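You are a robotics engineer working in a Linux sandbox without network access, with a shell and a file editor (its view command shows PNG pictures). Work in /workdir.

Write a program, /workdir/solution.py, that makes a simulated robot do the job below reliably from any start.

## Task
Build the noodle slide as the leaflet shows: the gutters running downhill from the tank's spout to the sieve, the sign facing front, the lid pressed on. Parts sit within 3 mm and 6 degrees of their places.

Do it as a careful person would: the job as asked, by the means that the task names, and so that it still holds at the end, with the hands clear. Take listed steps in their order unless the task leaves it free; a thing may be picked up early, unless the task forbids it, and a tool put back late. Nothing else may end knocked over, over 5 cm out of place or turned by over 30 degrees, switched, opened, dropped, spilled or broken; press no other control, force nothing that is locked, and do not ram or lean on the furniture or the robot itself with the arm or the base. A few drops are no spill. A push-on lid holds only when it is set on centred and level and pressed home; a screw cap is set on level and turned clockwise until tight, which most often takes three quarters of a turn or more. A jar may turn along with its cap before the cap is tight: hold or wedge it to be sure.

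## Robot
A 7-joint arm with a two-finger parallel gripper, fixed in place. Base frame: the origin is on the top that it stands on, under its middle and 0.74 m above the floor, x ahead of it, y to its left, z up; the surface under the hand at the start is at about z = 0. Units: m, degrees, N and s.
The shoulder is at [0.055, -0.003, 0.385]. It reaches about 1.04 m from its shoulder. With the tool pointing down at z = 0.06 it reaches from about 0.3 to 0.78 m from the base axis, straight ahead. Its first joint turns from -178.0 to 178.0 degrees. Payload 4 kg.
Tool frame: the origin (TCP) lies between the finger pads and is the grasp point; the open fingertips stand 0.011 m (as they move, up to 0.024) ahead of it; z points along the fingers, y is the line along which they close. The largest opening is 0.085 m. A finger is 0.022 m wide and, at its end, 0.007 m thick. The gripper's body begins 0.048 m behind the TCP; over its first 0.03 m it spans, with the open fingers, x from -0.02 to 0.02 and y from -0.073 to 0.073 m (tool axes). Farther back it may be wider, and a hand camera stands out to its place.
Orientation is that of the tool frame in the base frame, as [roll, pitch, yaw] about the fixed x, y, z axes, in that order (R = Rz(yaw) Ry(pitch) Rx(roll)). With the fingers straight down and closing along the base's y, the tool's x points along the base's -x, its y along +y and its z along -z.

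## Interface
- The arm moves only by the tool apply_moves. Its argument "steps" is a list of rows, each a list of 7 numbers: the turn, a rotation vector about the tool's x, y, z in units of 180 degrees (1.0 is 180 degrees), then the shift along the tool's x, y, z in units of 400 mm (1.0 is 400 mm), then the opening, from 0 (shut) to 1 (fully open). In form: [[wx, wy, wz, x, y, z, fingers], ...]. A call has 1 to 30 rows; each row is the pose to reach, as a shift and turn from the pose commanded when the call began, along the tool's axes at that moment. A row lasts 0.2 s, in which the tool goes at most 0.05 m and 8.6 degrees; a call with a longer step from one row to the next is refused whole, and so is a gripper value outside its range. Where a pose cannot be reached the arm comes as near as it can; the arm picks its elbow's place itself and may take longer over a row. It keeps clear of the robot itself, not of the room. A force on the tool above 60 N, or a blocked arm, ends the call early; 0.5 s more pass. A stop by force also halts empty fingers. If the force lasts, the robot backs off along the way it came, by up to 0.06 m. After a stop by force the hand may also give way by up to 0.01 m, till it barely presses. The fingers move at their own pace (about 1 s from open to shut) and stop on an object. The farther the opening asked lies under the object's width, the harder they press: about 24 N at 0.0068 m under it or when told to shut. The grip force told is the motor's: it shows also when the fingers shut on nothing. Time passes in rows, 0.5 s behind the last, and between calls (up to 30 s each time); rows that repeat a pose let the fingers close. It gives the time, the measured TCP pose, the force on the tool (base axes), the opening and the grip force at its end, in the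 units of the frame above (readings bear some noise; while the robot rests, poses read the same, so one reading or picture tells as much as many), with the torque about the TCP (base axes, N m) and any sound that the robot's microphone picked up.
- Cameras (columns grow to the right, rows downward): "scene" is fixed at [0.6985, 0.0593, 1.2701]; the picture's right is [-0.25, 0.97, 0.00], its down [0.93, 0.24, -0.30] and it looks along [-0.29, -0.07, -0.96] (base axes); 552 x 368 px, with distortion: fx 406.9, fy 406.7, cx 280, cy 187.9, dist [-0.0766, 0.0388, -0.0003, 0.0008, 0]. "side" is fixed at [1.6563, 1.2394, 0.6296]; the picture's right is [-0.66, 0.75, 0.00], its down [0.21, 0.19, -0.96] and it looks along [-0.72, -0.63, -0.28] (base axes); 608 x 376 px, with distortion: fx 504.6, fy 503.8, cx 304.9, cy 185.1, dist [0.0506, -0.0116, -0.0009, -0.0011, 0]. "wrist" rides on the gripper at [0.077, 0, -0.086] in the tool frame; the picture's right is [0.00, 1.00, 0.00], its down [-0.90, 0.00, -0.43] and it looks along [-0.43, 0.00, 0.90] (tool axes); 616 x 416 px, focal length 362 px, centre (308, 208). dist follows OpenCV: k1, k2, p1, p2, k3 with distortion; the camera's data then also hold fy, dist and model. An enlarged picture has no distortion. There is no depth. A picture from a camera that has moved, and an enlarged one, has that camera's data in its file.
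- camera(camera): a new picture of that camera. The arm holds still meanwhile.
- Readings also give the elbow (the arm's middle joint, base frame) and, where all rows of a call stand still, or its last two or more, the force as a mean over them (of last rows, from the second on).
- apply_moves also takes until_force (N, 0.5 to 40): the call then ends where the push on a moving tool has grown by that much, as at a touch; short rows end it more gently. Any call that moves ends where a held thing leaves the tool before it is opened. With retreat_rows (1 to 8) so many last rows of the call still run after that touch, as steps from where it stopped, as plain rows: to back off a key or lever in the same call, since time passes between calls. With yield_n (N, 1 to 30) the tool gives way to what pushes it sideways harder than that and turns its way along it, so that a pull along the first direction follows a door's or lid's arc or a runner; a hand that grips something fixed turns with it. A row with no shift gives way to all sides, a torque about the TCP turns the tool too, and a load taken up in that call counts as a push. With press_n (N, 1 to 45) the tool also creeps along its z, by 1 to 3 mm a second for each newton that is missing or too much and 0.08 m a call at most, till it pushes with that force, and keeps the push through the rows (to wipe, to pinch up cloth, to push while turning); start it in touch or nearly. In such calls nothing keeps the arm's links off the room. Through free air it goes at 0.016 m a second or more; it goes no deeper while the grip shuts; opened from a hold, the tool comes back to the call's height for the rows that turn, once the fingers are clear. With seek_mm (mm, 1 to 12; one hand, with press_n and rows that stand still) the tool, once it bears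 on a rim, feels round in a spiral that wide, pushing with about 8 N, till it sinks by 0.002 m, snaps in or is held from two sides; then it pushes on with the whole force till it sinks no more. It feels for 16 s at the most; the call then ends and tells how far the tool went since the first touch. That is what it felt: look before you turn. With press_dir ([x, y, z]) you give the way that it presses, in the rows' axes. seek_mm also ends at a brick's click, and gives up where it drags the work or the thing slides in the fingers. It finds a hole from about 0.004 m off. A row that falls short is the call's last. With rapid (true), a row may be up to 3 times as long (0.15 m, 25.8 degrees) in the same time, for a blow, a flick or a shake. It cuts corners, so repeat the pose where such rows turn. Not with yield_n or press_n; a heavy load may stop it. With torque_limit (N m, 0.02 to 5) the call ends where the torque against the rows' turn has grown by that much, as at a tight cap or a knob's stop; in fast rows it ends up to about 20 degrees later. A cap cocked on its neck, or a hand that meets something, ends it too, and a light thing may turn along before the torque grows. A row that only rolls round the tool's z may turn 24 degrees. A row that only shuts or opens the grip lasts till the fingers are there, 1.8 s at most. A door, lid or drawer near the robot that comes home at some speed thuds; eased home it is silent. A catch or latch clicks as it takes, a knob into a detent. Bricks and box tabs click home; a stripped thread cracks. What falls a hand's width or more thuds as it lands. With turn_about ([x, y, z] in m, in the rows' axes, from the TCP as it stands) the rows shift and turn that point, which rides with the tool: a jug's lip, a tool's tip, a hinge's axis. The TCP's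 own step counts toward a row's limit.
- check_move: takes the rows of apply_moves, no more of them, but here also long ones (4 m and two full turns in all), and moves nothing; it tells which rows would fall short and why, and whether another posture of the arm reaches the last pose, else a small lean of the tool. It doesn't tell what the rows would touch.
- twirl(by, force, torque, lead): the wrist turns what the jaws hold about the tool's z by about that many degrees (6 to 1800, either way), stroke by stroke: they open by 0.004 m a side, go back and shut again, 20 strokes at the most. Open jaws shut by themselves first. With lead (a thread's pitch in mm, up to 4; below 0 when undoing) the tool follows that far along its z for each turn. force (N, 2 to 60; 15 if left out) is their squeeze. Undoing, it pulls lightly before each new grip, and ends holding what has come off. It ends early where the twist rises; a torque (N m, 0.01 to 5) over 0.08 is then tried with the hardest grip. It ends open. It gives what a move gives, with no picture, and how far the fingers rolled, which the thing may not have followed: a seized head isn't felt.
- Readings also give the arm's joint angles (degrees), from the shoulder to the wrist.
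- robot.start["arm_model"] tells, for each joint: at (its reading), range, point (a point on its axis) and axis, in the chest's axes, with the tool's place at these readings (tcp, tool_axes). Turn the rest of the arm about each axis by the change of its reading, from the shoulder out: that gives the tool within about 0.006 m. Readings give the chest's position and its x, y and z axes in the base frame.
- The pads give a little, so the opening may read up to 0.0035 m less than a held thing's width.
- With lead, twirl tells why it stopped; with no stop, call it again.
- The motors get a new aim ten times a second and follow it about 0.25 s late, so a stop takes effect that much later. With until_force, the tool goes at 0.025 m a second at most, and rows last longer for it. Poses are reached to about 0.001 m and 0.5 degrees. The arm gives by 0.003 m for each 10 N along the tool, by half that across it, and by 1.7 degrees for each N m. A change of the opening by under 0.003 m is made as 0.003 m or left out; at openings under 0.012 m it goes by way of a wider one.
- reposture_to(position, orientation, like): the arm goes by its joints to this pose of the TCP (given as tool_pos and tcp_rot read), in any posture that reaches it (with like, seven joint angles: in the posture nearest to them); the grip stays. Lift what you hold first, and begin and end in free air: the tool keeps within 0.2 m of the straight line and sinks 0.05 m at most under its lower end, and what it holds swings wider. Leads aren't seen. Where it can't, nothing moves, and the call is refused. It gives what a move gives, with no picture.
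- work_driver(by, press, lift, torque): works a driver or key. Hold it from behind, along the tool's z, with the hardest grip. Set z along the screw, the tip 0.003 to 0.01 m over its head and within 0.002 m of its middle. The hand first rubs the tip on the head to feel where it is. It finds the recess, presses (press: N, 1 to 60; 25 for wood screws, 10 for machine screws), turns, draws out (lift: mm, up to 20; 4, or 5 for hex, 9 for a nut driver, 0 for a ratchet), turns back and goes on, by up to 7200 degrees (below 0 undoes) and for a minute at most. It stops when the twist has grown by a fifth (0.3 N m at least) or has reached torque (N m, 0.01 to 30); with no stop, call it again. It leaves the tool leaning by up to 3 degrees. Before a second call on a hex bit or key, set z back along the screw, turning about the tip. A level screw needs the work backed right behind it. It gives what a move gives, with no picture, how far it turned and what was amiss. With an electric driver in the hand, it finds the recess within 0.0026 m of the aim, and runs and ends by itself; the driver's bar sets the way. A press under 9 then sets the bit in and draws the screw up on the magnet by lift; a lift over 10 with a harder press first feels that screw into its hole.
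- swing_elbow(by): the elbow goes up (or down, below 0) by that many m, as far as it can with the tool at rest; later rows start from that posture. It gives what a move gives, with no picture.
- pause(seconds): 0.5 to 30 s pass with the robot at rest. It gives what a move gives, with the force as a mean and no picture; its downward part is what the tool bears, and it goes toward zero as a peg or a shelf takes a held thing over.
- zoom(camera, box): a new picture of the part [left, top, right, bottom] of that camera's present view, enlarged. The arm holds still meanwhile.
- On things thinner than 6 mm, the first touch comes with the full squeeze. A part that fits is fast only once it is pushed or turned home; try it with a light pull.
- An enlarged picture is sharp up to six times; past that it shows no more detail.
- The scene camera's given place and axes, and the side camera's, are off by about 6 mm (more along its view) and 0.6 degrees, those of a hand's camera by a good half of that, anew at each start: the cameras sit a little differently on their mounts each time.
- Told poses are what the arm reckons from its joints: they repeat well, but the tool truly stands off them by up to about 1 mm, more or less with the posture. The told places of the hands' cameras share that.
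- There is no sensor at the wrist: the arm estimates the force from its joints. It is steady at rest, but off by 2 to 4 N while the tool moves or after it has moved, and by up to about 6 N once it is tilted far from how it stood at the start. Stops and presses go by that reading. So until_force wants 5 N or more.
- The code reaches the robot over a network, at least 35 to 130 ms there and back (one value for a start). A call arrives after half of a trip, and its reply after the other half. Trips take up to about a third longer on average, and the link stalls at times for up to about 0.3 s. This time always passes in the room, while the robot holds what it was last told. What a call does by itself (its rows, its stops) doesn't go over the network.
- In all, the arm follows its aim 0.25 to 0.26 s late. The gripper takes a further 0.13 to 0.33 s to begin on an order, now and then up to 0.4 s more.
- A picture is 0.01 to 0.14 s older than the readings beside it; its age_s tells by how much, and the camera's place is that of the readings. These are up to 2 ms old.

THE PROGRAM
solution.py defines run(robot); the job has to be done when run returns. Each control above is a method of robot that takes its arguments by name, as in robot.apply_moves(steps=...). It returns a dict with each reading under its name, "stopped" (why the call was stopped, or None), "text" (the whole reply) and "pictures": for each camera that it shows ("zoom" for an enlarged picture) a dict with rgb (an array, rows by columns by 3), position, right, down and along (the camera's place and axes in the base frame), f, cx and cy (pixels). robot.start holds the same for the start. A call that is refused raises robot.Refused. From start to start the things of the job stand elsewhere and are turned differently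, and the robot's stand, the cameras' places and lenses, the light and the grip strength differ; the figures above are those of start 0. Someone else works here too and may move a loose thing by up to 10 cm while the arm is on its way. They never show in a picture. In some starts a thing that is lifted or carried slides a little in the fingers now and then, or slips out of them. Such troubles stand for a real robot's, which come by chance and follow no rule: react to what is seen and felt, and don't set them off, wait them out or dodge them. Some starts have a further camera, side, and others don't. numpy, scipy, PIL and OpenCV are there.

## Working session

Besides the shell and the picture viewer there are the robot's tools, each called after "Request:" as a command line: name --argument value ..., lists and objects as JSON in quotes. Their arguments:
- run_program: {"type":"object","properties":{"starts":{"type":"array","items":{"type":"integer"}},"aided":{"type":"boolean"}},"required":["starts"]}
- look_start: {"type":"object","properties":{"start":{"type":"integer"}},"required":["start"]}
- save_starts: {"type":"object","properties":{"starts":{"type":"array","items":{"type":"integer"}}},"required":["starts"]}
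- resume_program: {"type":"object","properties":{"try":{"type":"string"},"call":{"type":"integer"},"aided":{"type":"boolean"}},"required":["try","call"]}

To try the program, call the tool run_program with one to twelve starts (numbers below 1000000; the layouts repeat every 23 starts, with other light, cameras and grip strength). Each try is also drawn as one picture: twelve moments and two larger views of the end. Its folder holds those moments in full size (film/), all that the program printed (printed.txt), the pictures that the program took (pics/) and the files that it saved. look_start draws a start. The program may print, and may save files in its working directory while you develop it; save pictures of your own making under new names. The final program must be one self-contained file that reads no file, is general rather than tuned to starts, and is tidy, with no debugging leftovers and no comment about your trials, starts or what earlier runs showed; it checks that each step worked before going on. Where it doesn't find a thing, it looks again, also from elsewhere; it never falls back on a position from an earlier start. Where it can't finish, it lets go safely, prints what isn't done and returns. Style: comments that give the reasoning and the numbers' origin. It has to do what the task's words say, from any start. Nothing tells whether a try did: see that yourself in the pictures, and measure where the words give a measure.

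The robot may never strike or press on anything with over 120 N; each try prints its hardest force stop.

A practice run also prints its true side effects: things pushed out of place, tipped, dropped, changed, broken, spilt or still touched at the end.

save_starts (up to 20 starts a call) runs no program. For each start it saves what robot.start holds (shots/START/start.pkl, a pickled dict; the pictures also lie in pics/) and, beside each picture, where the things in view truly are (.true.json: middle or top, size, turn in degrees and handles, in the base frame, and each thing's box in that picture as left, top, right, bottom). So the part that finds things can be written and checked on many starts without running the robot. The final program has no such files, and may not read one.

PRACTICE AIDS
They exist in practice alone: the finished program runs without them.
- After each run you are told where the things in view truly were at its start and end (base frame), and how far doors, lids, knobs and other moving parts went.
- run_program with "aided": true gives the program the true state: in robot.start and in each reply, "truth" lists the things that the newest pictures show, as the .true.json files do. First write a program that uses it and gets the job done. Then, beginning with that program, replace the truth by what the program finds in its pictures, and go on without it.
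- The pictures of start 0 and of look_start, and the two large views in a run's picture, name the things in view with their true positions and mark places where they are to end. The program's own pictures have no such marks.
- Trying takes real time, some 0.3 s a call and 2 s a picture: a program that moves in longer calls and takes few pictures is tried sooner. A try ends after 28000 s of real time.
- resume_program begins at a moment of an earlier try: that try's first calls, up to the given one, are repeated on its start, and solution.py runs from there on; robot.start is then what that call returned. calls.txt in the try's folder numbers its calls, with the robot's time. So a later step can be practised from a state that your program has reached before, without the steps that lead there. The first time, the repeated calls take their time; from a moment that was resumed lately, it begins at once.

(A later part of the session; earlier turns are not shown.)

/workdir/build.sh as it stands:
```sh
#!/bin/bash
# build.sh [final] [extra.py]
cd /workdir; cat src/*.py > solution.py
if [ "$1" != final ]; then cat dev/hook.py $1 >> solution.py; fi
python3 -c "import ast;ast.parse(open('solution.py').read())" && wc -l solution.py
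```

```bash
cd /workdir && cat src/f_sight.py src/g_search.py; cut -c1-160 src/e_colours.py | grep -v '^ *[-\[(0-9"]' ; cat dev/t_choose.py
```

```text
# ---------------------------------------------------------------------- sight

class View:
    """A picture of the hand camera, with the hand as it stood in it.

    `mount` is the camera's error on its mount; all views share the one array.
    """

    def __init__(self, picture, hand, mount):
        axes = np.stack([picture[name] for name in ("right", "down", "along")], 1)
        self.told = pose(picture["position"], Rotation.from_matrix(axes).as_matrix())
        self.mount, self.hand = mount, hand
        self.focal, self.centre = picture["f"], np.array([picture["cx"], picture["cy"]])
        self.size = np.array(picture["rgb"].shape[1::-1])
        smooth = cv2.GaussianBlur(picture["rgb"].astype(np.float32), (0, 0), 0.7)
        self.image, self.tones, self.bins = np.sqrt(smooth) * 16, tones(smooth), None
        self.glaring = smooth.max(2) > 250

    @property
    def camera(self):
        return self.told @ self.mount

    def balance(self, table_tone):
        index = ((self.tones - table_tone - TONE_LOW) / TONE_STEP).astype(int)
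        self.bins = np.ravel_multi_index(np.moveaxis(index, -1, 0), TONE_BINS, mode="clip")
        self.bins[self.glaring] = -1
        return self

    def evidence(self, pixels, colours):
        column, row = np.moveaxis(np.clip(pixels, 0, self.size - 1).astype(int), -1, 0)
        return evidence_table()[self.bins[row, column], colours]

    def project(self, points):
        local = apply(inverse(self.camera), points)
        return local[..., :2] / np.maximum(local[..., 2:], 0.005) * self.focal + self.centre

    def shows(self, pixels, margin=3):
        return ((pixels > margin) & (pixels < self.size - margin)).all(-1)

    def grid(self, step):
        return np.stack(np.meshgrid(*(np.arange(step / 2, size, step) for size in self.size)), -1)

    def render(self, things, pixels):
        """Depth, colour and index of the thing that each pixel should show."""
        rays = np.c_[(pixels.reshape(-1, 2) - self.centre) / self.focal, np.ones(pixels.size // 2)]
        found = cast([*things, self.hand], self.camera, rays)
        return [values.reshape(pixels.shape[:-1]) for values in found]


def cast(things, camera, rays):
    depth, colour, owner = np.full(len(rays), np.inf), np.full(len(rays), UNKNOWN), np.full(len(rays), -1)
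    for index, thing in enumerate(things):
        shape, frame = thing.shape, inverse(camera) @ thing.pose
        vertices = apply(frame, shape.vertices)
        near = np.arange(len(rays))
        if vertices[:, 2].min() > 0.005:
            flat = vertices[:, :2] / vertices[:, 2:]
            near = near[((rays[:, :2] > flat.min(0)) & (rays[:, :2] < flat.max(0))).all(1)]
        if not len(near):
            continue
        quads, normals = vertices[shape.faces], shape.normals @ frame[:3, :3].T
        offsets = (normals * quads[:, 0]).sum(1)
        front = np.nonzero(offsets < 0)[0]
        # A ray passes through a face if it lies on the inner side of all four of its edges.
        fences = np.cross(quads[front], np.roll(quads[front], -1, 1)).astype(np.float32)
        inside = np.ones((len(near), len(front)), bool)
        for fence in fences.transpose(1, 2, 0):
            inside &= rays[near].astype(np.float32) @ fence <= 0
        ray, face = np.nonzero(inside)
        ray, face = near[ray], front[face]
        distance = offsets[face] / np.minimum((rays[ray] * normals[face]).sum(1), -1e-9)
        np.minimum.at(depth, ray, distance)
        first = distance == depth[ray]
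        colour[ray[first]], owner[ray[first]] = shape.colours[face[first]], index
    return depth, colour, owner


def outline(view, thing, scene, spacing):
    """Points on the thing's visible edges, their pixels, and the directions across the edges there."""
    shape, eye = thing.shape, view.camera[:3, 3]
    vertices = apply(thing.pose, shape.vertices)
    facing = (shape.normals @ thing.pose[:3, :3].T * (vertices[shape.faces[:, 0]] - eye)).sum(1) < 0
    left, right = facing[shape.edges[:, 2]], facing[shape.edges[:, 3]]
    starts, ends = vertices[shape.edges[(left != right) | (left & shape.marked), :2].T]
    sights = (starts + ends) / 2 - eye
    lengths = np.linalg.norm(np.cross(ends - starts, sights), axis=1) / (sights ** 2).sum(1) * view.focal
    passed = np.r_[0, np.cumsum(lengths)]
    marks = np.arange(spacing / 2, passed[-1], spacing)
    edge = np.searchsorted(passed, marks) - 1
    along = (ends - starts)[edge]
    points = starts[edge] + along * ((marks - passed[edge]) / lengths[edge])[:, None]
    pixels, depth = view.project(points), apply(inverse(view.camera), points)[:, 2]
    keep = view.shows(pixels) & (depth > 0.02)
    keep[keep] = view.render(scene, pixels[keep])[0] > depth[keep] - 0.7 * MM
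    tangent = unit(view.project(points + unit(along) * 0.1 * MM) - pixels)
    return points[keep], pixels[keep], (tangent[:, ::-1] * [1, -1])[keep]


def match_edges(view, thing, scene, reach):
    """Looks for the thing's edges up to `reach` (m) from where they should be.

    Returns the edge points, how their pixels move across the edge for a move of the point,
    how far off the edge was found (pixels), the weight of that find and the search width.
    """
    pixel_size = max(np.linalg.norm(thing.middle - view.camera[:3, 3]), 0.1) / view.focal
    spacing = np.clip(thing.shape.radius / pixel_size / 25, 2.5, 7)
    points, pixels, across = outline(view, thing, scene, spacing)
    width = int(np.clip(reach / pixel_size, 2, 30)) + 1
    steps, sides = np.arange(-width, width + 1), np.array([-5, -3, -1.5, 1.5, 3, 5])
    _, colours, owners = view.render(scene, pixels[:, None] + across[:, None] * sides[:, None])
    keep = (owners != len(scene)).all(1)  # the hand's model is too rough to trust its outline
    points, pixels, across, colours = points[keep], pixels[keep], across[keep], colours[keep]
    if not len(points):
        return None

    def across_edge(offsets):
        return pixels[:, None] + across[:, None] * offsets[:, None]

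    line_ = (across_edge(np.arange(-width - 1, width + 2)) - 0.5).astype(np.float32)
    tangent = (across[:, None, ::-1] * [1, -1]).astype(np.float32)
    profile = sum(cv2.remap(view.image, line_ + tangent * off, None, cv2.INTER_LINEAR,
                            borderMode=cv2.BORDER_REPLICATE) for off in (-1.5, 0, 1.5)) / 3
    slope = np.linalg.norm(profile[:, 2:] - profile[:, :-2], axis=2) / 2
    likeness = np.mean([view.evidence(across_edge(steps + side), colours[:, [k]])
                        for k, side in enumerate(sides)], 0)
    peak = (slope[:, 1:-1] >= slope[:, :-2]) & (slope[:, 1:-1] >= slope[:, 2:])
    merit = likeness + np.log(np.minimum(slope, 20) + 1) - (steps / width) ** 2
    row, best = np.arange(len(points)), np.where(peak, merit[:, 1:-1], -np.inf).argmax(1) + 1
    before, at, after = slope[row, best - 1], slope[row, best], slope[row, best + 1]
    offsets = steps[best] + np.clip(0.5 * (before - after) / np.minimum(before - 2 * at + after, -1e-6), -1, 1)
    weights = peak.any(1) * np.clip((at - 1.5) / 5, 0, 1) * np.clip((likeness[row, best] + 4) / 2, 0, 1)
    if reach > 2 * MM:  # in a wide search, a crease within one colour is easily mistaken
        weights[(colours[:, 1:5] == colours[:, [1]]).all(1)] *= 0.3
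    local = apply(inverse(view.camera), points)
    motion = np.c_[across, -(across * local[:, :2]).sum(1) / local[:, 2]] * view.focal / local[:, 2:]
    return points, motion @ view.camera[:3, :3].T, offsets, weights, np.full(len(points), width)


# How far a pose may be off: shifts along x, y, z in mm, then turns about them in degrees.
RESTING, ANYHOW, KNOWN_MOUNT = (20, 20, 0.2, 0.1, 0.1, 20), (20,) * 6, (1e-3,) * 6


def fit(things, views, scene, spread=RESTING, reaches=(8, 5, 3, 1.8, 1.2), axes=np.eye(3), mount=KNOWN_MOUNT):
    """Moves the things as one body, and the camera's mount, till the edges lie on those in the views."""
    spreads = np.r_[spread, mount] * np.tile(np.repeat([MM, np.radians(1)], 3), 2)
    total = np.zeros(12)
    for reach in reaches:
        rows, found, pivot = [], [], pose(things[0].middle, axes)
        for thing, view in itertools.product(things, views):
            match = match_edges(view, thing, scene, reach * MM)
            if match:
                points, motion, *result = match
                of_body, of_camera = motion @ axes, -motion @ view.camera[:3, :3]
                rows.append(np.c_[of_body, np.cross(apply(inverse(pivot), points), of_body),
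                                  of_camera, np.cross(apply(inverse(view.camera), points), of_camera)])
                found.append(result)
        if not rows:
            return
        rows, step = np.concatenate(rows) * spreads, np.zeros(12)
        offsets, weights, widths = np.concatenate(found, 1)
        for scale in (1.0, 0.5, 0.3, 0.2, 0.2):  # ever less trust in edges that disagree with the rest
            trust = weights / (1 + ((offsets - rows @ step) / (scale * widths)) ** 2)
            step = np.linalg.solve(rows.T * trust @ rows + np.eye(12), rows.T @ (trust * offsets) - total)
        total += step
        for thing in things:
            thing.pose = pivot @ nudge((step * spreads)[:6]) @ inverse(pivot) @ thing.pose
        views[0].mount[:] = views[0].mount @ nudge((step * spreads)[6:])


# ------------------------------------------------------------- finding things

CELL = 0.005
WORK_AREA = np.array([[-0.25, -0.85], [0.8, 0.85]])  # corners of all that the arm can reach


def table_tone(views):
    """The table top's tone: it is the bluest thing that fills much of the pictures."""
    seen = np.concatenate([view.tones[:view.size[1] * 3 // 5:4, ::4].reshape(-1, 3) for view in views])
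    warmth = np.percentile(seen[:, 0], 10)
    return np.median(seen[np.abs(seen[:, 0] - warmth) < 0.1], 0)


def from_above(view, image, area, height):
    """A coarse map of the picture, laid out on the level plane at `height`; x runs down the rows."""
    scale = image.shape[1] / view.size[0]
    lens = np.array([[view.focal, 0, view.centre[0]], [0, view.focal, view.centre[1]], [0, 0, 1]])
    lens = np.array([[scale, 0, -0.5], [0, scale, -0.5], [0, 0, 1]]) @ lens
    plane = np.array([[0, CELL, area[0, 0]], [CELL, 0, area[0, 1]], [0, 0, height], [0, 0, 1]])
    size = np.ceil((area[1] - area[0]) / CELL).astype(int)
    warp = lens @ inverse(view.camera)[:3] @ plane
    result = cv2.warpPerspective(image.astype(np.float32), warp, size[::-1].tolist(),
                                 flags=cv2.INTER_LINEAR | cv2.WARP_INVERSE_MAP)
    ahead = np.arange(size[0])[:, None] * warp[2, 1] + np.arange(size[1]) * warp[2, 0] + warp[2, 2] > 0
    return result * ahead


def find_table(views):
    """The table's corners: the bounds of the largest patch of its colour."""
    votes = sum(from_above(view, view.evidence(view.grid(2), TABLE) > -0.7, WORK_AREA, 0) for view in views)
    patch = cv2.morphologyEx((votes > 0.5).astype(np.uint8), cv2.MORPH_OPEN, np.ones((7, 7)))
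    _, _, boxes, _ = cv2.connectedComponentsWithStats(cv2.morphologyEx(patch, cv2.MORPH_CLOSE, np.ones((9, 9))))
    y, x, width, length, _ = max(boxes[1:], key=lambda box: box[4])
    return WORK_AREA[0] + np.array([[x, y], [x + length, y + width]]) * CELL


def lying_ways(shape):
    """The ways, other than upright, in which a part can lie on a level top."""
    if shape is SIGN:  # on a face, propped up by its collar, or on an edge
        return [turn("x", 92.5), turn("y", 90)]
    if shape is GUTTER:  # on a rim and its foot, or on both rims
        return [turn("x", 83), turn("x", -83), turn("x", 180) @ turn("y", -5)]
    if shape is TANK:  # with its spout up or to a side, or on its mouth
        return [turn("y", -90) @ turn("z", angle) for angle in (0, 60, -60, 115, -115)] + [turn("x", 180)]
    if shape is LID:  # on its knob and rim, or on its knob alone
        return [turn("x", 143), turn("x", 180)]
    if shape is CUP:
        return [turn("x", 90), turn("x", 180)]
    return [turn("x", 90 if shape.turns == 4 else 180)]


def resting(shape, ways, heights=(0,)):
    """The poses in which the shape, turned in these ways, reaches down to these heights (mm)."""
    return [shift(z=height * MM - apply(way, shape.vertices)[:, 2].min()) @ way
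            for way in ways for height in heights]


def surface_dots(shape, rest):
    """About 150 points that show from above, each with its colour and its weight."""
    thing, dots = Thing(shape, rest), []
    rays = np.c_[np.mgrid[-40:41, -40:41].reshape(2, -1).T / 40 * shape.radius / 3, np.ones(81 ** 2)]
    for bearing in range(45, 360, 90):
        camera = pose(thing.middle) @ turn("z", bearing) @ turn("x", 158) @ shift(z=-3)
        depth, colour, owner = cast([thing], camera, rays)
        dots.append(np.c_[apply(camera, rays[owner == 0] * depth[owner == 0, None]), colour[owner == 0]])
    dots = np.random.default_rng(0).permutation(np.concatenate(dots))[:150]
    dots = np.c_[dots, np.ones(len(dots))]
    if shape is LEAFLET:  # the wall has its colour too, so it is known by where the paper ends
        rim = [(0.012, y, 0) for y in np.linspace(-0.2, 0.2, 40)]
        rim += [(-0.55 * z, y, z) for z in np.linspace(0, 0.15, 15) for y in (-0.222, 0.222)]
        dots = np.r_[dots, [(*point, PAPER, -1) for point in rim]]
    return dots


def candidates(shape, ways, views, scene, area, count):
    """The poses in which the shape best explains what the scene so far leaves unexplained."""
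    margin = int(2.1 * shape.radius / CELL) + 1
    padded = area + np.array([[-margin], [margin]]) * CELL
    size = np.ceil((padded[1] - padded[0]) / CELL).astype(int) - 2 * margin
    pictures = []
    for view in views:
        pixels = view.grid(4)
        depth, expected, owner = view.render(scene, pixels)
        slope = np.dstack([(pixels - view.centre) / view.focal, np.ones(depth.shape)]) @ view.camera[2, :3]
        front = np.where(owner == len(scene), 9, view.camera[2, 3] + slope * np.minimum(depth, 9))
        own = {colour: view.evidence(pixels, colour) for colour in set(shape.colours)}
        # Seen from another side, a dot may show another of the shape's colours.
        any_own, known = np.max(list(own.values()), 0) - 1.5, view.evidence(pixels, expected)
        pictures.append((view, front, {c: np.maximum(own[c], any_own) - known for c in own}))

    @functools.cache
    def layer(level, colour):
        total, seen = 0, 0
        for view, front, gains in pictures:
            open_ = front < level * CELL + 0.015
            total += from_above(view, gains[colour] * open_, padded, level * CELL)
            seen += from_above(view, open_, padded, level * CELL)
        return total / (seen + 0.5)

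    found = []
    for way in ways:
        dots = surface_dots(shape, way)
        dots[:, :2] -= apply(way, shape.centre)[:2]
        upright = abs(way[2, 2]) > 0.999
        span = 360 if not upright else 360 / shape.turns if shape.turns else 1
        steps = int(np.ceil(span / 360 * np.linalg.norm(dots[:, :2], axis=1).max() * 2 * np.pi / 0.012))
        for yaw in np.arange(steps) * span / steps:
            score = np.zeros(size, np.float32)
            cells = np.round(np.c_[apply(turn("z", yaw), dots[:, :3]) / CELL + [margin, margin, 0], dots[:, 3:]])
            for x, y, level, colour, weight in cells.astype(int).tolist():
                score += weight * layer(level, colour)[x:x + size[0], y:y + size[1]]
            for _ in range(2):
                x, y = np.unravel_index(score.argmax(), size)
                place = area[0] + np.array([x, y]) * CELL
                frame = shift(*place) @ turn("z", yaw) @ shift(*-apply(way, shape.centre)[:2]) @ way
                found.append((score[x, y] / len(dots), frame))
                score[max(x - 5, 0):x + 6, max(y - 5, 0):y + 6] = -np.inf
    result = []
    for score, frame in sorted(found, key=lambda entry: -entry[0]):
        if len(result) < count and score > 0.3 and all(
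                distance > 0.02 or angle > 40 for distance, angle in (apart(frame, other) for _, other in result)):
            result.append((score, frame))
    return result


def agreement(thing, views, scene):
    """The share of the thing's edges that the views bear out, and how many edge points they show."""
    matches = [match for view in views if (match := match_edges(view, thing, scene, 2 * MM))]
    if not matches:
        return 0.0, 0
    offsets, weights, widths = np.concatenate([match[2:] for match in matches], 1)
    return (weights * np.exp(-(offsets / (0.45 * widths)) ** 2)).mean(), len(offsets)


# -------------------------------------------------------------------- colours

# Each colour is a mixture of Gaussians, fitted to labelled pictures. A row holds the share in
# per cent, then the means and the spreads of warmth, greenness and brightness (see `tones`),
# in hundredths and relative to the table top.
COLOURS = {
    TABLE: [(58, 0, 0, 0, 4, 1, 18), (35, 0, 0, -25, 5, 1, 25), (6, 7, 2, -67, 5, 2, 32),
    WOOD: [(48, 70, 9, 34, 5, 1, 13), (28, 77, 10, 21, 4, 1, 17), (12, 68, 8, -39, 10, 2, 45),
    CREAM: [(34, 66, 14, 16, 5, 2, 20), (23, 77, 17, -21, 6, 2, 41), (22, 57, 11, 35, 6, 2, 17),
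    GREEN: [(36, 88, 46, -10, 8, 4, 24), (33, 77, 37, -33, 12, 6, 42), (19, 57, 27, -27, 9, 5, 25),
    NODE: [(54, 86, 37, -58, 7, 3, 33), (46, 76, 32, -64, 7, 3, 34)],
    BROWN: [(46, 66, -3, -67, 16, 3, 32), (29, 90, 3, -71, 11, 4, 26), (17, 115, 9, -112, 16, 5, 38),
    WHITE: [(60, 28, 2, -23, 6, 1, 41), (19, 23, 1, 44, 4, 1, 21), (9, 11, 0, -25, 8, 1, 33),
    BLUE: [(38, -53, -10, -73, 17, 3, 32), (24, 10, -10, -44, 13, 3, 27), (20, 43, -1, -28, 14, 4, 40),
    WEAVE: [(52, 97, 14, -17, 7, 2, 26), (25, 87, 9, -36, 8, 3, 37), (23, 115, 17, -69, 11, 4, 35)],
    HOLE: [(37, 99, 13, -82, 8, 2, 32), (35, 81, 9, -52, 9, 2, 33), (27, 126, 20, -122, 15, 5, 36)],
    PAPER: [(65, 36, 2, 30, 4, 1, 19), (35, 63, 8, -18, 28, 6, 29)],
    PRINT: [(59, 22, 0, 26, 11, 3, 27), (41, -35, -9, -52, 32, 4, 36)],
}
TONE_LOW, TONE_STEP, TONE_BINS = np.array([-1.6, -0.5, -2.6]), np.array([0.035, 0.02, 0.12]), (110, 70, 32)


def tones(rgb):
    red, green, blue = np.moveaxis(np.log(rgb.astype(np.float32) + 4), -1, 0)
    return np.stack([red - blue, green - (red + blue) / 2, green], -1)


@functools.cache
def evidence_table():
    centres = TONE_LOW + (np.indices(TONE_BINS).reshape(3, -1).T + 0.5) * TONE_STEP
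    density = np.zeros((len(centres), UNKNOWN + 1), np.float32)
    for colour, rows in COLOURS.items():
        for share, *numbers in np.array(rows) / 100:
            mean, spread = numbers[:3], numbers[3:]
            density[:, colour] += share / np.prod(spread) * np.exp(-0.5 * (((centres - mean) / spread) ** 2).sum(1))
    density[-1, [WOOD, CREAM, WHITE, PAPER, PRINT]] = 300, 200, 100, 100, 100  # the bin for glare
    density[:, UNKNOWN] = 1.0  # tones that fit nothing speak for no colour
    table = np.log(density / density.sum(1, keepdims=True) + 0.004)
    table[:, UNKNOWN] = -1.5
    return table
from rep import *
import types
def job_at(name,k):
    r=Run(name); j=Job.__new__(Job); j.steps=leaflet_steps(); j.things=r.things(r.S[9]['before']); j.area=r.final['area']; j.table=j.things[0]
    j.board=[t for t in j.things if t.shape is BOARD][0]; j.rack=[t for t in j.things if t.shape is RACK][0]; j.board_home=j.board.pose
    for s in j.steps[:k]:
        s.part=[t for t in j.parts(s.shape) if t not in j.built()][0]; s.part.pose=j.seats(s)[0].pose
    return j
def solve(j,step,verbose=True):
    out=[]; t0=time.time()
    for _ in range(4):
        try: th,g,seats=j.choose(step)
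        except Trouble as e: out.append('NONE'); break
        a=th.pose@g.pose; c,_,seat=next(plans(th.shape,None,[g],seats,j.without(th))); b=seat.pose@g.pose
        hand=hand_shape(g.opening,round(g.width))
        r1=route(unpolar(0,.38,.45,0,0,0),a@shift(z=-HOVER),0,hand,None,Obstacles(j.things),j.area,0)
        r2=route(raised(a,.03),raised(b,.043),polar(a)[5],hand_shape(round(g.width),round(g.width)),Thing(th.shape,inverse(g.pose)),Obstacles(j.without(th)),j.area,0)
        out.append(f'{seat.carrier.shape.name}/{lean(seat.pose):.0f} w{g.width:.0f} tilt {180-lean(a):.0f}>{180-lean(b):.0f} c{c:.1f}'+('' if r1 else ' NOROUTE1')+('' if r2 else ' NOROUTE2'))
        th.pose=seat.pose; th.fallen=lean(seat.pose)>30
        if seat.carrier is j.table and lean(seat.pose)<30:
            z=seat.pose; th.pose=shift(*z[:2,3])@turn('z',np.degrees(np.arctan2(z[1,0],z[0,0])))
        if is_at(th,j.seats(step)[0].pose): break
    else: out.append('LOOP')
    return ' -> '.join(out)+f' ({time.time()-t0:.0f}s)'
if __name__=='__main__':
    if sys.argv[1]=='sign':
        for n in sys.argv[2:]:
            j=job_at(n,16); print(n,solve(j,j.steps[16]),'| lid',solve(j,j.steps[17]),flush=True)
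    else:
        rng=np.random.default_rng(int(sys.argv[1]))
        for k in map(int,sys.argv[2].split(',')):
            n=rng.choice(sys.argv[3:]); j=job_at(n,k); s=j.steps[k]; th=[t for t in j.parts(s.shape) if t not in j.built()][0]
            j.things=[t for t in j.things if t is th or t.shape is not s.shape or t in j.built()]
            ways=lying_ways(s.shape); w=ways[rng.integers(len(ways))]@turn('z',rng.uniform(0,90) if s.shape.turns==4 else 0)
            while True:
                p=shift(rng.uniform(.15,.55),rng.uniform(-.5,.5)); h=26 if (np.abs(apply(inverse(j.board.pose),p[:3,3])[:2])<[.2,.11]).all() else 0
                w0=resting(s.shape,[w],(h+.3,))[0]; th.pose=p@turn('z',rng.uniform(0,360))@shift(*-apply(w0,s.shape.centre)[:2])@w0
                if Obstacles(j.without(th,j.table)).part_gaps(s.shape,raised(th.pose,.0015)).min()>0: break
            th.fallen=True; print(n[-6:],k,s.shape.name,f'lean {lean(w):.0f} at',np.round(th.middle,2),solve(j,s),flush=True)
```

```bash
cd /workdir && ./build.sh && cat dev/odd.py dev/brief.py dev/rep.py dev/ed.py
```

```text
1711 solution.py
import sys,glob,re,numpy as np
"""odd.py runprefix: only the unusual lines"""
for f in sorted(glob.glob(f'/workdir/runs/{sys.argv[1]}*')):
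    print('==',f.split('/')[-1]); k=0; n=0; phase=''
    for l in open(f+'/log.txt').read().split('\n'):
        m=re.match(r'  #(\d+)',l)
        if m:
            n=int(m.group(1))
            if 'heard' in l or 'short' in l or 'left the' in l: print(f' {k} #{n}',phase,l.split(']')[-1][:110])
            continue
        if l.startswith('STEP'): k+=1
        if l.startswith((' PICK',' PUT')): phase=l.split()[0]
        if l.startswith('Traceback'): break
        odd=l.startswith(('!!','NOTE'))
        m=re.match(r'   refine (.*) q=([-\d.]+) \[(.*?) \| (.*?)\](?:.*TRUE-err \[(.*?)\] yaw (\S+))?',l)
        if m and k:
            d=np.array(m.group(3).split(),float); r=np.array(m.group(4).split(),float); e=np.array((m.group(5) or '0').split(),float)
            odd=float(m.group(2))<.42 or np.abs(d).max()>3 or np.abs(r[:2]).max()>2 or np.abs(e).max()>2 or abs(float(m.group(6) or 0))>3
        m=re.match(r'   board \[(.*?) \| .*agree (\S+)',l)
        if m: odd=np.abs(np.array(m.group(1).split(),float)).max()>1.8 or float(m.group(2))<.45
        m=re.match(r'   feel (\w+) left \[(.*?) \|',l)
        if m: odd=(phase=='PICK')==(m.group(1)=='True') or (phase=='PUT' and float(m.group(2).split()[2])>8.5)
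        if odd: print(f' {k} #{n}',phase,re.sub(r' +',' ',l).replace('refine ','').replace('TRUE-err','T').replace('-ring pole','p')[:150])
import sys,glob,re
"""brief.py run [from-step-index [to]]: compact log"""
f=sorted(glob.glob(f'/workdir/runs/{sys.argv[1]}*'))[0]; L=open(f+'/log.txt').read().split('\n')
a=int(sys.argv[2]) if len(sys.argv)>2 else 0; b=int(sys.argv[3]) if len(sys.argv)>3 else 99
k=0; n=0; out=[]
for l in L:
    m=re.match(r'  #(\d+)',l)
    if m: n=int(m.group(1)); continue
    if l.startswith('STEP'): k+=1
    if l.startswith('Traceback'): break
    if not a<=k<=b or l.startswith(('   at','   find')): continue
    l=re.sub(r'-?\d+\.\d+',lambda m:m.group(0) if abs(float(m.group(0)))>=.25 else '0',l); l=re.sub(r' +',' ',l).replace('[ ','[').replace(' ]',']').replace('refine ','').replace('TRUE-err','T').replace(' yaw 0 tilt 0','').replace('[0 0 0 | 0 0 0]','=')
    if l.startswith('STEP'): out.append(f'\n{k} #{n}'+l[4:])
    elif l.startswith((' PUT',' PICK','!!')): out.append(f'\n #{n}'+l)
    else: out.append(';'+l)
print(''.join(out))
from vis import *
SH={s.name:s for s in [BOARD,RACK,GUTTER,TANK,LID,SIGN,CUP,TUB,SIEVE,LEAFLET,STAND,*POLES.values()]}
class Run:
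    def __init__(s,name):
        s.dir=sorted(glob.glob(f'/workdir/runs/{name}*'))[0]; s.S=pickle.load(open(s.dir+'/state.pkl','rb')); s.files=[f for f in sorted(glob.glob(s.dir+'/pics/*_wrist.png'),key=lambda f:int(f.split('/')[-1].split('_')[0])) if '/000_' not in f]
        s.files=s.files[-len(s.S):]; s.calls=[x['call'] for x in s.S]; s.final=s.S[-1]['after']
    def things(s,snap):
        a=s.final['area']; R=room_shape(*(a.T.ravel()*1000))[:2]
        return R+[Thing(SH[n],p.copy()) for n,p in snap['things'] if n in SH]
    def view(s,call,mount=None):
        i=s.calls.index(call); x=s.S[i]; p=json.load(open(s.files[i][:-3]+'json')); p={k:np.array(v) if isinstance(v,list) else v for k,v in p.items()}; p['rgb']=cv2.imread(s.files[i])[:,:,::-1]
        g=int(np.clip(round(x['gap']),0,85)); v=View(p,Thing(hand_shape(g,g),x['tool']),s.final['mount'].copy() if mount is None else mount).balance(s.final['tone']); v.rgb=p['rgb']; v.told=x['told']; v.state=x
        return v
    def show(s,call,which='after',scale=1):
        v=s.view(call); W=s.things(v.state[which]); 
        if v.state['load'] and which=='before':
            t=min((t for t in W if t.shape.name==v.state['load'][0]),key=lambda t:0); 
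        im=draw(v,W[3:],W,scale); cv2.putText(im,str(call),(5,18),0,.6,(0,255,255),1); return im
def world_at(r,call):
    """best known poses of all things in that picture"""
    v=r.view(call); i=r.calls.index(call); survey=len(v.state['before']['things'])<5 or i<9
    W=r.things(r.S[9]['before'] if survey else v.state['before']); shown=[]
    for name,pre,post,q in ([] if survey else v.state['fits']):
        t=shown[0] if shown else min((t for t in W if t.shape.name==name),key=lambda t:np.linalg.norm(t.pose[:3,3]-pre[:3,3]))
        if not shown and v.state['load'] and v.state.get('after'):
            A=r.things(v.state['after']); c=[k for k,t in enumerate(W) if t.shape.name==name]; t=W[max(c,key=lambda k:np.abs(A[k].pose-W[k].pose).max()-10*np.linalg.norm(A[k].pose[:3,3]-post[:3,3]))]
        t.pose=post; shown=[t]
    return v,W,shown
def fitted(r,call,scale=1):
    v=r.view(call); W=r.things(v.state['before']); shown=[]
    for name,pre,post,q in v.state['fits']:
        t=min((t for t in W if t.shape.name==name),key=lambda t:np.linalg.norm(t.pose[:3,3]-pre[:3,3])); t.pose=post; shown.append(t)
    im=draw(v,W[3:],W,scale); cv2.putText(im,f'{call} '+' '.join(f'{f[3]:.2f}' for f in v.state['fits']),(5,18),0,.6,(0,255,255),1); return im
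if __name__=='__main__':
    r=Run(sys.argv[2]); calls=[int(a) for a in sys.argv[3:]]
    if not calls: print(r.calls); sys.exit()
    montage([fitted(r,min(r.calls,key=lambda c:abs(c-k))) for k in calls],f'/workdir/view/{sys.argv[1]}.png',2 if len(calls) in (2,4) else 3,1.25 if len(calls) in (1,2,4) else .85)
def sub(f,a,b,n=1):
    f='/workdir/'+f; s=open(f).read(); assert a in s,(f,a[:60]); open(f,'w').write(s.replace(a,b,n))
def cut(f,a,b,new):
    """replace from the start of a up to (not including) b"""
    f='/workdir/'+f; s=open(f).read(); i=s.index(a); j=s.index(b,i+1) if b else len(s); open(f,'w').write(s[:i]+new+s[j:])
```

Request:
run_program --starts '[1,0]' --aided true

```text
start 1: the program ran to its end; ended at 733 s after 362 calls; force stops 0; side effects: none; picture: runs/016_start1/film.png
truly, at the start (base frame, m): slide board middle [0.361, -0.032, 0.016], turned 91.0 degrees; one ring bamboo pole middle [0.408, 0.557, 0.038], turned 135.0 degrees; two ring bamboo pole middle [0.027, 0.411, 0.058], turned -106.0 degrees; three ring bamboo pole middle [0.2, 0.33, 0.085], turned 90.0 degrees; four ring bamboo pole middle [0.14, 0.39, 0.105], turned 90.0 degrees; five ring bamboo pole middle [0.14, 0.27, 0.125], turned 90.0 degrees; six ring bamboo pole middle [0.14, 0.33, 0.145], turned 90.0 degrees; bamboo gutter middle [0.496, -0.366, 0.024], turned -109.0 degrees; bamboo gutter middle [0.407, -0.398, 0.024], turned 89.0 degrees; bamboo gutter middle [0.32, -0.393, 0.024], turned 80.0 degrees; bamboo gutter middle [0.24, -0.433, 0.024], turned 90.0 degrees; bamboo gutter middle [0.148, -0.414, 0.024], turned -110.0 degrees; wooden tub middle [0.266, 0.56, 0.018], turned 85.0 degrees; noodle sieve middle [0.325, 0.408, 0.018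], turned 62.0 degrees; dipping cup middle [0.151, 0.155, 0.024], turned -163.0 degrees; dipping cup middle [0.514, 0.309, 0.024], turned -145.0 degrees
truly, at the end (base frame, m): slide board middle [0.361, -0.032, 0.016], turned 91.0 degrees; one ring bamboo pole middle [0.438, -0.07, 0.049], turned 91.0 degrees; two ring bamboo pole middle [0.435, 0.075, 0.069], turned -179.0 degrees; three ring bamboo pole middle [0.34, 0.133, 0.089], turned 91.0 degrees; four ring bamboo pole middle [0.282, 0.037, 0.109], turned 1.0 degrees; five ring bamboo pole middle [0.153, 0.252, 0.125], turned 90.0 degrees; six ring bamboo pole middle [0.2, 0.33, 0.145], turned 97.0 degrees; bamboo gutter middle [0.496, -0.366, 0.024], turned -109.0 degrees; bamboo gutter middle [0.407, -0.398, 0.024], turned 89.0 degrees; bamboo gutter middle [0.32, -0.393, 0.024], turned 80.0 degrees; bamboo gutter middle [0.24, -0.433, 0.024], turned 90.0 degrees; bamboo gutter middle [0.148, -0.414, 0.024], turned -110.0 degrees; wooden tub middle [0.428, -0.179, 0.044], turned -6.0 degrees; noodle sieve middle [0.429, -0.179, 0.058], turned -12.0 degrees; dipping cup middle [0.356, 0.053, 0.05], turned -152.0 degrees; dipping cup middle [0.358, -0.038, 0.05], turned 163.0 degrees
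T 120 put it isn't in its place
T 252 travel it has slipped out of the fingers
T 344 put it doesn't go in
T 358 travel there is no clear way
T 359 travel there is no clear way
T 360 travel there is no clear way
T 361 travel there is no clear way
T 362 travel there is no clear way
Not done: the 5-ring pole in its hole. there is no clear way
Not done: the 6-ring pole in its hole.
Not done: the gutter on the 1-ring pole.
Not done: the gutter on the 2-ring pole.
Not done: the gutter on the 3-ring pole.
Not done: the gutter on the 4-ring pole.
Not done: the gutter on the 5-ring pole.
Not done: the tank on the 6-ring pole.
Not done: the sign in its hole.
Not done: the lid pressed on the tank.
calls 362 cpu 75

start 0: the program ran to its end; ended at 1278 s after 654 calls; force stops 0; side effects: none; picture: runs/016_start0/film.png
truly, at the start (base frame, m): slide board middle [0.314, -0.067, 0.016], turned 85.0 degrees; one ring bamboo pole middle [0.202, 0.496, 0.038], turned 119.0 degrees; two ring bamboo pole middle [-0.024, 0.459, 0.058], turned 28.0 degrees; three ring bamboo pole middle [0.2, 0.33, 0.085], turned 90.0 degrees; four ring bamboo pole middle [0.14, 0.39, 0.105], turned 90.0 degrees; five ring bamboo pole middle [0.14, 0.27, 0.125], turned 90.0 degrees; six ring bamboo pole middle [0.14, 0.33, 0.145], turned 90.0 degrees; bamboo gutter middle [0.546, -0.498, 0.024], turned -102.0 degrees; bamboo gutter middle [0.425, -0.448, 0.024], turned 86.0 degrees; bamboo gutter middle [0.345, -0.426, 0.024], turned 90.0 degrees; bamboo gutter middle [0.261, -0.408, 0.024], turned 76.0 degrees; bamboo gutter middle [0.158, -0.41, 0.024], turned 91.0 degrees; wooden tub middle [0.318, 0.254, 0.018], turned 75.0 degrees; noodle sieve middle [0.309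, 0.44, 0.018], turned -7.0 degrees; dipping cup middle [0.509, 0.145, 0.024], turned 45.0 degrees; dipping cup middle [0.519, 0.273, 0.024], turned 122.0 degrees
truly, at the end (base frame, m): slide board middle [0.314, -0.067, 0.016], turned 85.0 degrees; one ring bamboo pole middle [0.386, -0.113, 0.049], turned -5.0 degrees; two ring bamboo pole middle [0.397, 0.031, 0.069], turned -94.0 degrees; three ring bamboo pole middle [0.309, 0.099, 0.089], turned 86.0 degrees; four ring bamboo pole middle [0.242, 0.008, 0.109], turned 176.0 degrees; five ring bamboo pole middle [0.231, -0.136, 0.129], turned -5.0 degrees; six ring bamboo pole middle [0.222, -0.247, 0.149], turned -5.0 degrees; bamboo gutter middle [0.309, 0.099, 0.175], turned -4.0 degrees; bamboo gutter middle [0.23, -0.137, 0.255], turned 85.0 degrees; bamboo gutter middle [0.398, 0.032, 0.135], turned -94.0 degrees; bamboo gutter middle [0.242, 0.008, 0.215], turned 85.0 degrees; bamboo gutter middle [0.386, -0.112, 0.095], turned -95.0 degrees; wooden tub middle [0.365, -0.22, 0.044], turned -6.0 degrees; noodle sieve middle [0.365, -0.219, 0.058], turned -115.0 degrees; dipping cup middle [0.318, 0.017, 0.05], turned 33.0 degrees; dipping cup middle [0.312, -0.072, 0.05], turned 73.0 degrees
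T 205 travel it has slipped out of the fingers
T 241 do there is no way to take hold of it
T 268 do there is no way to take hold of it
T 518 do there is no way to take hold of it
T 538 do there is no way to take hold of it
T 557 do there is no way to take hold of it
T 582 do there is no way to take hold of it
T 609 do there is no way to take hold of it
T 629 do there is no way to take hold of it
T 654 do there is no way to take hold of it
Not done: the sign in its hole. there is no way to take hold of it
Not done: the lid pressed on the tank.
calls 654 cpu 129
```

```bash
cd /workdir && export OMP_NUM_THREADS=1 OPENBLAS_NUM_THREADS=1 && python3 dev/odd.py 016 | cut -c1-200
```

```text
== 016_start0
 1 #50 PUT  feel True left [0.8 -0.2 12.6 | 0.0 -0.1 0.0]
 2 #71 PUT  feel True left [0.5 -0.4 12.6 | 0.0 -0.3 0.0]
 3 #92 PUT  feel True left [-0.1 -0.4 12.0 | 0.1 -0.1 -0.0]
 4 #117 PUT  feel True left [0.4 -0.2 11.4 | 0.0 -0.1 0.1]
 5 #142 PUT  feel True left [0.5 0.1 12.0 | -0.1 0.0 0.1]
 6 #165 PUT  feel True left [0.1 -0.3 11.9 | 0.3 0.0 -0.2]
 7 #187 PUT  feel True left [0.1 0.7 11.9 | 0.2 -0.1 0.0]
 8 #205 PUT  stopped in row 15: the held thing left t heard: thud
 8 #205 PUT !! TROUBLE in travel it has slipped out of the fingers
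 8 #225 PUT NOTE search 4p 1 merit -0.43 agree 0.03 [239.4 1.9 10.9 | -0.1 0.1 87.4] T [ -57.6 -290.9 93.4] yaw -11.6 tilt 90
 8 #225 PUT NOTE search 4p 4 merit 1.15 agree 0.82 [280.8 389.2 14.1 | 89.8 8.4 6.6] T [-0.1 0. -1.1] yaw 0.5 tilt 90
 8 #234 PUT NOTE search tub 1 merit 0.35 agree 0.55 [365.4 -218.5 26.3 | -0.1 0.1 86.6] T [0.4 1.5 0.3] yaw 0.0 tilt 0
 8 #241 PUT  tub q=0.53 [-0.9 0.9 0.2 | 0.0 0.0 0.8] T [-0.5 2.4 0.5] yaw 0.0 tilt 0
 8 #241 PUT NOTE stock done 5 missing [] cpu 48
 9 #241 PUT !! TROUBLE in do there is no way to take hold of it
 9 #261 PUT NOTE search tub 1 merit 0.35 agree 0.55 [365.3 -218.4 26.3 | -0.0 0.1 87.1] T [0.3 1.6 0.3] yaw 0.0 tilt 0
 9 #268 PUT  tub q=0.52 [-0.8 0.8 0.2 | 0.0 0.0 1.5] T [-0.5 2.4 0.5] yaw 0.0 tilt 0
 9 #268 PUT NOTE stock done 5 missing [] cpu 51
 10 #268 PUT !! TROUBLE in do there is no way to take hold of it
 10 #288 PUT NOTE search tub 1 merit 0.35 agree 0.55 [365.7 -218.6 26.3 | -0.1 0.1 80.2] T [0.7 1.4 0.3] yaw 0.0 tilt 0
 10 #288 PUT NOTE search tub 4 merit 0.31 agree 0.52 [365.2 -216.3 30.3 | 1.4 1.6 95.0] T [0.8 3.7 4.3] yaw 0.0 tilt 0
 10 #288 PUT NOTE search tub 16 merit 0.11 agree 0.17 [235.8 -186.1 33.5 | -106.2 -129.2 2.4] T [-132.6 36.1 -28. ] yaw 0.0 tilt 0
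 10 #288 PUT NOTE search tub 18 merit -0.03 agree 0.18 [27.9 -194.3 165.0 | 12.7 4.7 -25.0] T [-336.6 21.5 138.5] yaw 0.0 tilt 0
 10 #296 PUT  tub q=0.52 [-0.8 0.8 0.1 | 0.0 0.0 1.8] T [-0.1 2.3 0.4] yaw 0.0 tilt 0
 10 #296 PUT NOTE stock done 7 missing [] cpu 60
 11 #317 PUT  feel True left [-0.4 1.0 11.7 | 0.5 -0.1 -0.1]
 12 #344 PUT  feel True left [1.2 -0.6 12.4 | -0.1 -0.0 -0.2]
 13 #364 PUT  6p q=0.56 [0.4 0.3 -0.0 | 0.1 -0.0 0.3] T [ 0.1 -1.2 3. ] yaw 4.6 tilt 0
 13 #368 PUT  feel True left [0.2 -1.2 26.9 | 0.0 -0.4 -0.1]
 13 #376 PUT  feel True left [0.6 0.4 12.0 | -0.1 -0.2 -0.2]
 14 #399 PUT  feel True left [0.2 -0.4 12.4 | -0.2 -0.1 0.1]
 15 #422 PUT  feel True left [0.9 0.2 11.5 | 0.1 -0.1 -0.0]
 16 #446 PUT  feel False left [2.2 0.7 5.3 | 0.4 -0.4 0.2]
 17 #470 PUT  feel True left [0.4 -0.1 12.7 | -0.0 -0.1 -0.0]
 18 #492 PUT  feel True left [0.8 -0.7 12.9 | 0.0 -0.0 -0.0]
 19 #514 PUT  feel True left [0.4 -0.6 10.1 | 0.1 -0.0 0.2]
 20 #518 PUT !! TROUBLE in do there is no way to take hold of it
 20 #538 PUT NOTE stock done 16 missing [] cpu 91
 21 #538 PUT !! TROUBLE in do there is no way to take hold of it
 21 #557 PUT NOTE stock done 16 missing [] cpu 95
 22 #557 PUT !! TROUBLE in do there is no way to take hold of it
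 22 #575 PUT NOTE search tank 1 merit 0.83 agree 0.79 [220.8 -247.6 271.4 | -0.1 0.1 85.8] 
 22 #582 PUT NOTE stock done 16 missing [] cpu 106
 23 #582 PUT !! TROUBLE in do there is no way to take hold of it
 23 #602 PUT NOTE search tub 1 merit 0.34 agree 0.54 [365.7 -220.2 26.3 | -0.1 0.1 85.4] T [ 0.7 -0.2 0.3] yaw 0.0 tilt 0
 23 #602 PUT NOTE search tub 4 merit 0.32 agree 0.56 [365.4 -215.8 31.8 | 3.0 -1.4 86.9] T [0.7 3.3 5.8] yaw 0.0 tilt 0
 23 #602 PUT NOTE search tub 16 merit -1.00 agree 0.00 None 
 23 #602 PUT NOTE search tub 18 merit 0.11 agree 0.12 [-4.6 635.5 267.6 | -165.7 -5.8 23.0] T [-374.5 859.2 206.7] yaw 0.0 tilt 0
 23 #609 PUT NOTE stock done 16 missing [] cpu 116
 24 #609 PUT !! TROUBLE in do there is no way to take hold of it
 24 #629 PUT NOTE stock done 16 missing [] cpu 120
 25 #629 PUT !! TROUBLE in do there is no way to take hold of it
 25 #648 PUT NOTE search tub 1 merit 0.37 agree 0.57 [365.5 -219.7 26.2 | -0.1 0.1 86.1] T [0.5 0.3 0.2] yaw 0.0 tilt 0
 25 #654 PUT NOTE stock done 16 missing [] cpu 125
 26 #654 PUT !! TROUBLE in do there is no way to take hold of it
== 016_start1
 1 #48 PUT  feel True left [-0.0 -0.6 12.5 | 0.1 -0.0 0.2]
 2 #68 PUT  feel True left [0.1 0.2 12.6 | 0.1 0.0 0.1]
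 3 #92 PUT  feel True left [0.3 -0.6 12.0 | 0.1 0.1 -0.1]
 4 #113 PUT  tub q=0.74 [-0.0 0.0 1.0 | -0.2 0.5 1.1] T [0.3 1. 2.6] yaw 0.0 tilt 0
 4 #115 PUT  tub q=0.77 [0.1 0.1 0.7 | 0.1 0.1 0.8] T [0.3 0.8 3.1] yaw 0.0 tilt 0
 4 #117 PUT  feel True left [0.4 0.6 10.6 | 0.1 -0.1 0.1]
 4 #120 PUT  tub q=0.75 [-0.2 0.3 0.4 | -0.4 1.0 0.1] T [0.7 1.1 3.6] yaw 0.0 tilt 0
 4 #120 PUT  sieve q=0.82 [0.8 -0.8 -2.9 | 0.8 -2.3 -0.4] T [0.3 0.2 0.6] yaw 0.0 tilt 0
 4 #120 PUT !! TROUBLE in put it isn't in its place
 4 #141 PUT NOTE search tub 1 merit 0.38 agree 0.58 [428.6 -179.5 26.2 | -0.0 -0.0 87.0] T [ 0.6 -0.5 0.2] yaw 0.0 tilt 0
 4 #149 PUT NOTE stock done 4 missing [] cpu 30
 5 #171 PUT  feel True left [0.0 -0.3 11.7 | -0.1 0.0 0.2]
 6 #195 PUT  feel True left [0.3 0.2 12.5 | -0.1 -0.1 0.1]
 7 #216 PUT  feel True left [0.3 0.7 12.0 | -0.2 0.2 0.1]
 8 #238 PUT  feel True left [0.5 -0.3 12.0 | 0.2 0.2 0.0]
 9 #251 PUT  5p q=0.30 [-1.0 -1.9 0.2 | -0.5 0.3 0.0] T [-0.3 -0.1 30.6] yaw 3.1 tilt 0
 9 #251 PUT  5p q=0.79 [0.6 0.9 -30.6 | 0.3 -0.3 -3.6] T [-0.3 0.1 0. ] yaw -0.5 tilt 0
 9 #252 PUT !! TROUBLE in travel it has slipped out of the fingers
 9 #272 PUT NOTE search 6p 1 merit 0.73 agree 0.54 [140.2 330.0 7.3 | 0.1 0.0 6.3] T [ 0.3 -0.1 -0.2] yaw 6.3 tilt 0
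 9 #272 PUT NOTE search 6p 4 merit 0.76 agree 0.56 [140.1 330.1 4.5 | -0.1 -0.0 8.1] T [ 0.1 0.3 -3. ] yaw 8.1 tilt 0
 9 #279 PUT  6p q=0.61 [-0.6 0.1 -0.0 | 0.1 0.2 8.0] T [-0. 0.2 -3. ] yaw 16.1 tilt 0
 9 #279 PUT NOTE search 5p 1 merit 0.50 agree 0.53 [140.2 330.1 7.3 | 0.1 0.1 -0.5] T [-16.7 41.9 -0.2] yaw -0.5 tilt 13
 9 #279 PUT NOTE search 5p 4 merit -0.38 agree 0.10 [-107.7 -292.3 24.6 | 36.8 110.6 102.1] T [-194.1 -486.8 -109.5] yaw -37.0 tilt 13
 9 #279 PUT NOTE search 5p 16 merit 0.38 agree 0.41 [145.4 257.1 14.1 | 6.4 29.4 177.2] T [-3.3 7. 0.1] yaw -1.0 tilt 13
 9 #279 PUT NOTE search 5p 18 merit 0.22 agree 0.35 [151.4 332.7 150.4 | 2.0 -1.6 45.7] T [ -6.9 39.7 142.8] yaw -44.3 tilt 13
 9 #287 PUT  5p q=0.64 [-0.5 0.3 -0.0 | 0.0 0.0 -0.7] T [-17.1 42.2 -0.2] yaw -1.2 tilt 13
 9 #287 PUT NOTE search tub 1 merit 0.41 agree 0.60 [428.4 -180.2 26.1 | 0.0 -0.0 88.5] T [ 0.4 -1.2 0.1] yaw 0.0 tilt 0
 9 #294 PUT NOTE stock done 8 missing [] cpu 58
 10 #298 PICK  5p q=0.74 [-0.2 0.1 0.1 | 0.0 -0.0 -6.0] T [-17.5 42.3 -0.2] yaw -7.2 tilt 13
 10 #301 PICK  5p q=0.78 [-0.2 -0.4 0.1 | 0.0 0.0 2.3] T [-18.6 46.8 -0.1] yaw -5.9 tilt 12
 10 #304 PUT  5p q=0.68 [-0.1 0.2 -0.0 | -0.0 -0.1 -0.1] T [-18.7 46.8 29.9] yaw -6.0 tilt 12
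 10 #304 PUT  5p q=0.64 [-1.4 -2.5 1.2 | -1.7 0.9 -0.5] T [-18.2 47.7 31. ] yaw -6.5 tilt 12
 10 #307 PUT  5p q=0.62 [-2.9 -1.5 -0.1 | -0.5 0.5 -0.6] T [ 131.4 -361.3 46.8] yaw 0.7 tilt 12
 10 #307 PUT  5p q=0.61 [-0.7 0.2 -0.4 | 0.0 0.0 -0.0] T [ 130.7 -361.1 46.4] yaw 0.7 tilt 12
 10 #309 PUT  5p q=0.60 [-0.9 0.3 -0.3 | 0.1 0.2 0.0] T [ 132.1 -358.7 24.5] yaw 1.3 tilt 12
 10 #309 PUT  5p q=0.62 [0.1 0.1 -0.3 | -0.0 -0.1 0.1] T [ 132. -358.6 24.2] yaw 1.4 tilt 12
 10 #311 PUT  feel True left [0.2 0.3 28.0 | 0.2 -0.0 -0.0]
 10 #313 PUT  5p q=0.62 [0.6 0.4 -0.1 | 0.1 -0.3 0.4] T [ 132.7 -358.8 29.1] yaw 1.7 tilt 12
 10 #313 PUT  5p q=0.62 [-0.3 0.1 -0.0 | 0.0 0.1 0.2] T [ 132.6 -358.8 29.1] yaw 1.9 tilt 12
 10 #317 PUT  5p q=0.62 [-0.1 0.1 0.0 | 0.0 0.0 0.3] T [ 132.3 -359.1 25.3] yaw 1.2 tilt 12
 10 #317 PUT  5p q=0.61 [0.0 0.2 0.0 | 0.1 0.0 0.2] T [ 132.3 -359. 25.3] yaw 1.5 tilt 12
 10 #321 PUT  feel True left [0.4 0.2 25.8 | -0.2 0.1 -0.3]
 10 #322 PUT NOTE seek None
 10 #326 PUT  5p q=0.61 [1.0 0.4 0.4 | 0.1 -0.4 0.4] T [ 132.9 -359. 28.6] yaw 1.2 tilt 12
 10 #326 PUT  5p q=0.62 [-0.1 0.0 0.0 | 0.0 0.0 0.1] T [ 133. -359. 28.6] yaw 1.3 tilt 12
 10 #329 PUT  5p q=0.63 [-0.0 -0.1 0.0 | -0.0 0.0 0.1] T [ 133.5 -359. 24.1] yaw 1.5 tilt 12
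 10 #329 PUT  5p q=0.63 [-0.0 -0.0 -0.0 | -0.0 0.0 0.1] T [ 133.5 -359. 24.1] yaw 1.5 tilt 12
 10 #331 PUT  feel True left [-0.4 -0.5 25.6 | 0.1 -0.1 -0.3]
 10 #332 PUT NOTE seek None
 10 #336 PUT  5p q=0.63 [0.4 0.2 0.4 | 0.1 -0.1 0.2] T [ 133. -359.8 28.9] yaw 1.2 tilt 12
 10 #336 PUT  5p q=0.62 [-0.2 0.1 0.1 | 0.0 0.1 0.1] T [ 133. -359.8 29. ] yaw 1.3 tilt 12
 10 #338 PUT  5p q=0.62 [0.1 -0.1 0.0 | -0.0 -0.0 0.0] T [ 132.9 -359.8 23.9] yaw 1.3 tilt 12
 10 #338 PUT  5p q=0.61 [-0.1 0.1 0.0 | 0.1 0.0 0.1] T [ 132.9 -359.7 23.9] yaw 1.4 tilt 12
 10 #340 PUT  feel True left [-0.1 -0.3 25.3 | 0.0 -0.0 -0.4]
 10 #341 PUT NOTE seek None
 10 #344 PUT !! TROUBLE in put it doesn't go in
 10 #346 PUT  5p q=0.65 [0.0 -0.5 0.5 | -0.1 -0.0 0.1] T [ 132.7 -359. 29.2] yaw 1.1 tilt 12
 10 #346 PUT  5p q=0.65 [0.3 -0.1 -0.0 | -0.0 -0.1 0.2] T [ 132.8 -359.1 29.2] yaw 1.3 tilt 12
 10 #351 PUT  5p q=0.62 [0.7 0.1 0.0 | -0.0 -0.3 -0.1] T [46.1 78. 42.4] yaw -0.1 tilt 12
 10 #351 PUT  5p q=0.61 [0.1 0.1 0.0 | 0.0 -0.0 0.1] T [46.1 78. 42.4] yaw 0.1 tilt 12
 10 #351 PUT  rack q=0.32 [-0.0 0.1 -0.1 | 0.0 0.0 0.4] 
 10 #353 PUT  5p q=0.59 [0.4 -0.0 -0.1 | -0.0 -0.2 -0.2] T [47.1 78.6 20.1] yaw 0.3 tilt 12
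 10 #353 PUT  5p q=0.60 [-0.1 -0.1 0.0 | -0.0 0.1 -0.1] T [47.1 78.6 20.1] yaw 0.1 tilt 12
 10 #353 PUT  5p q=0.60 [0.1 0.1 -0.0 | 0.0 -0.0 -0.1] T [47.1 78.6 20. ] yaw 0.1 tilt 12
 10 #355 PUT  feel True left [0.4 0.4 12.6 | -0.2 -0.1 -0.2]
 10 #358 PUT  5p q=0.57 [0.2 0.8 0.6 | 0.1 -0.1 0.0] T [47.1 78.8 0.3] yaw 0.2 tilt 12
 10 #358 PUT !! TROUBLE in travel there is no clear way
 10 #359 PUT !! TROUBLE in travel there is no clear way
 10 #360 PUT !! TROUBLE in travel there is no clear way
 10 #361 PUT !! TROUBLE in travel there is no clear way
 10 #362 PUT !! TROUBLE in travel there is no clear way
```

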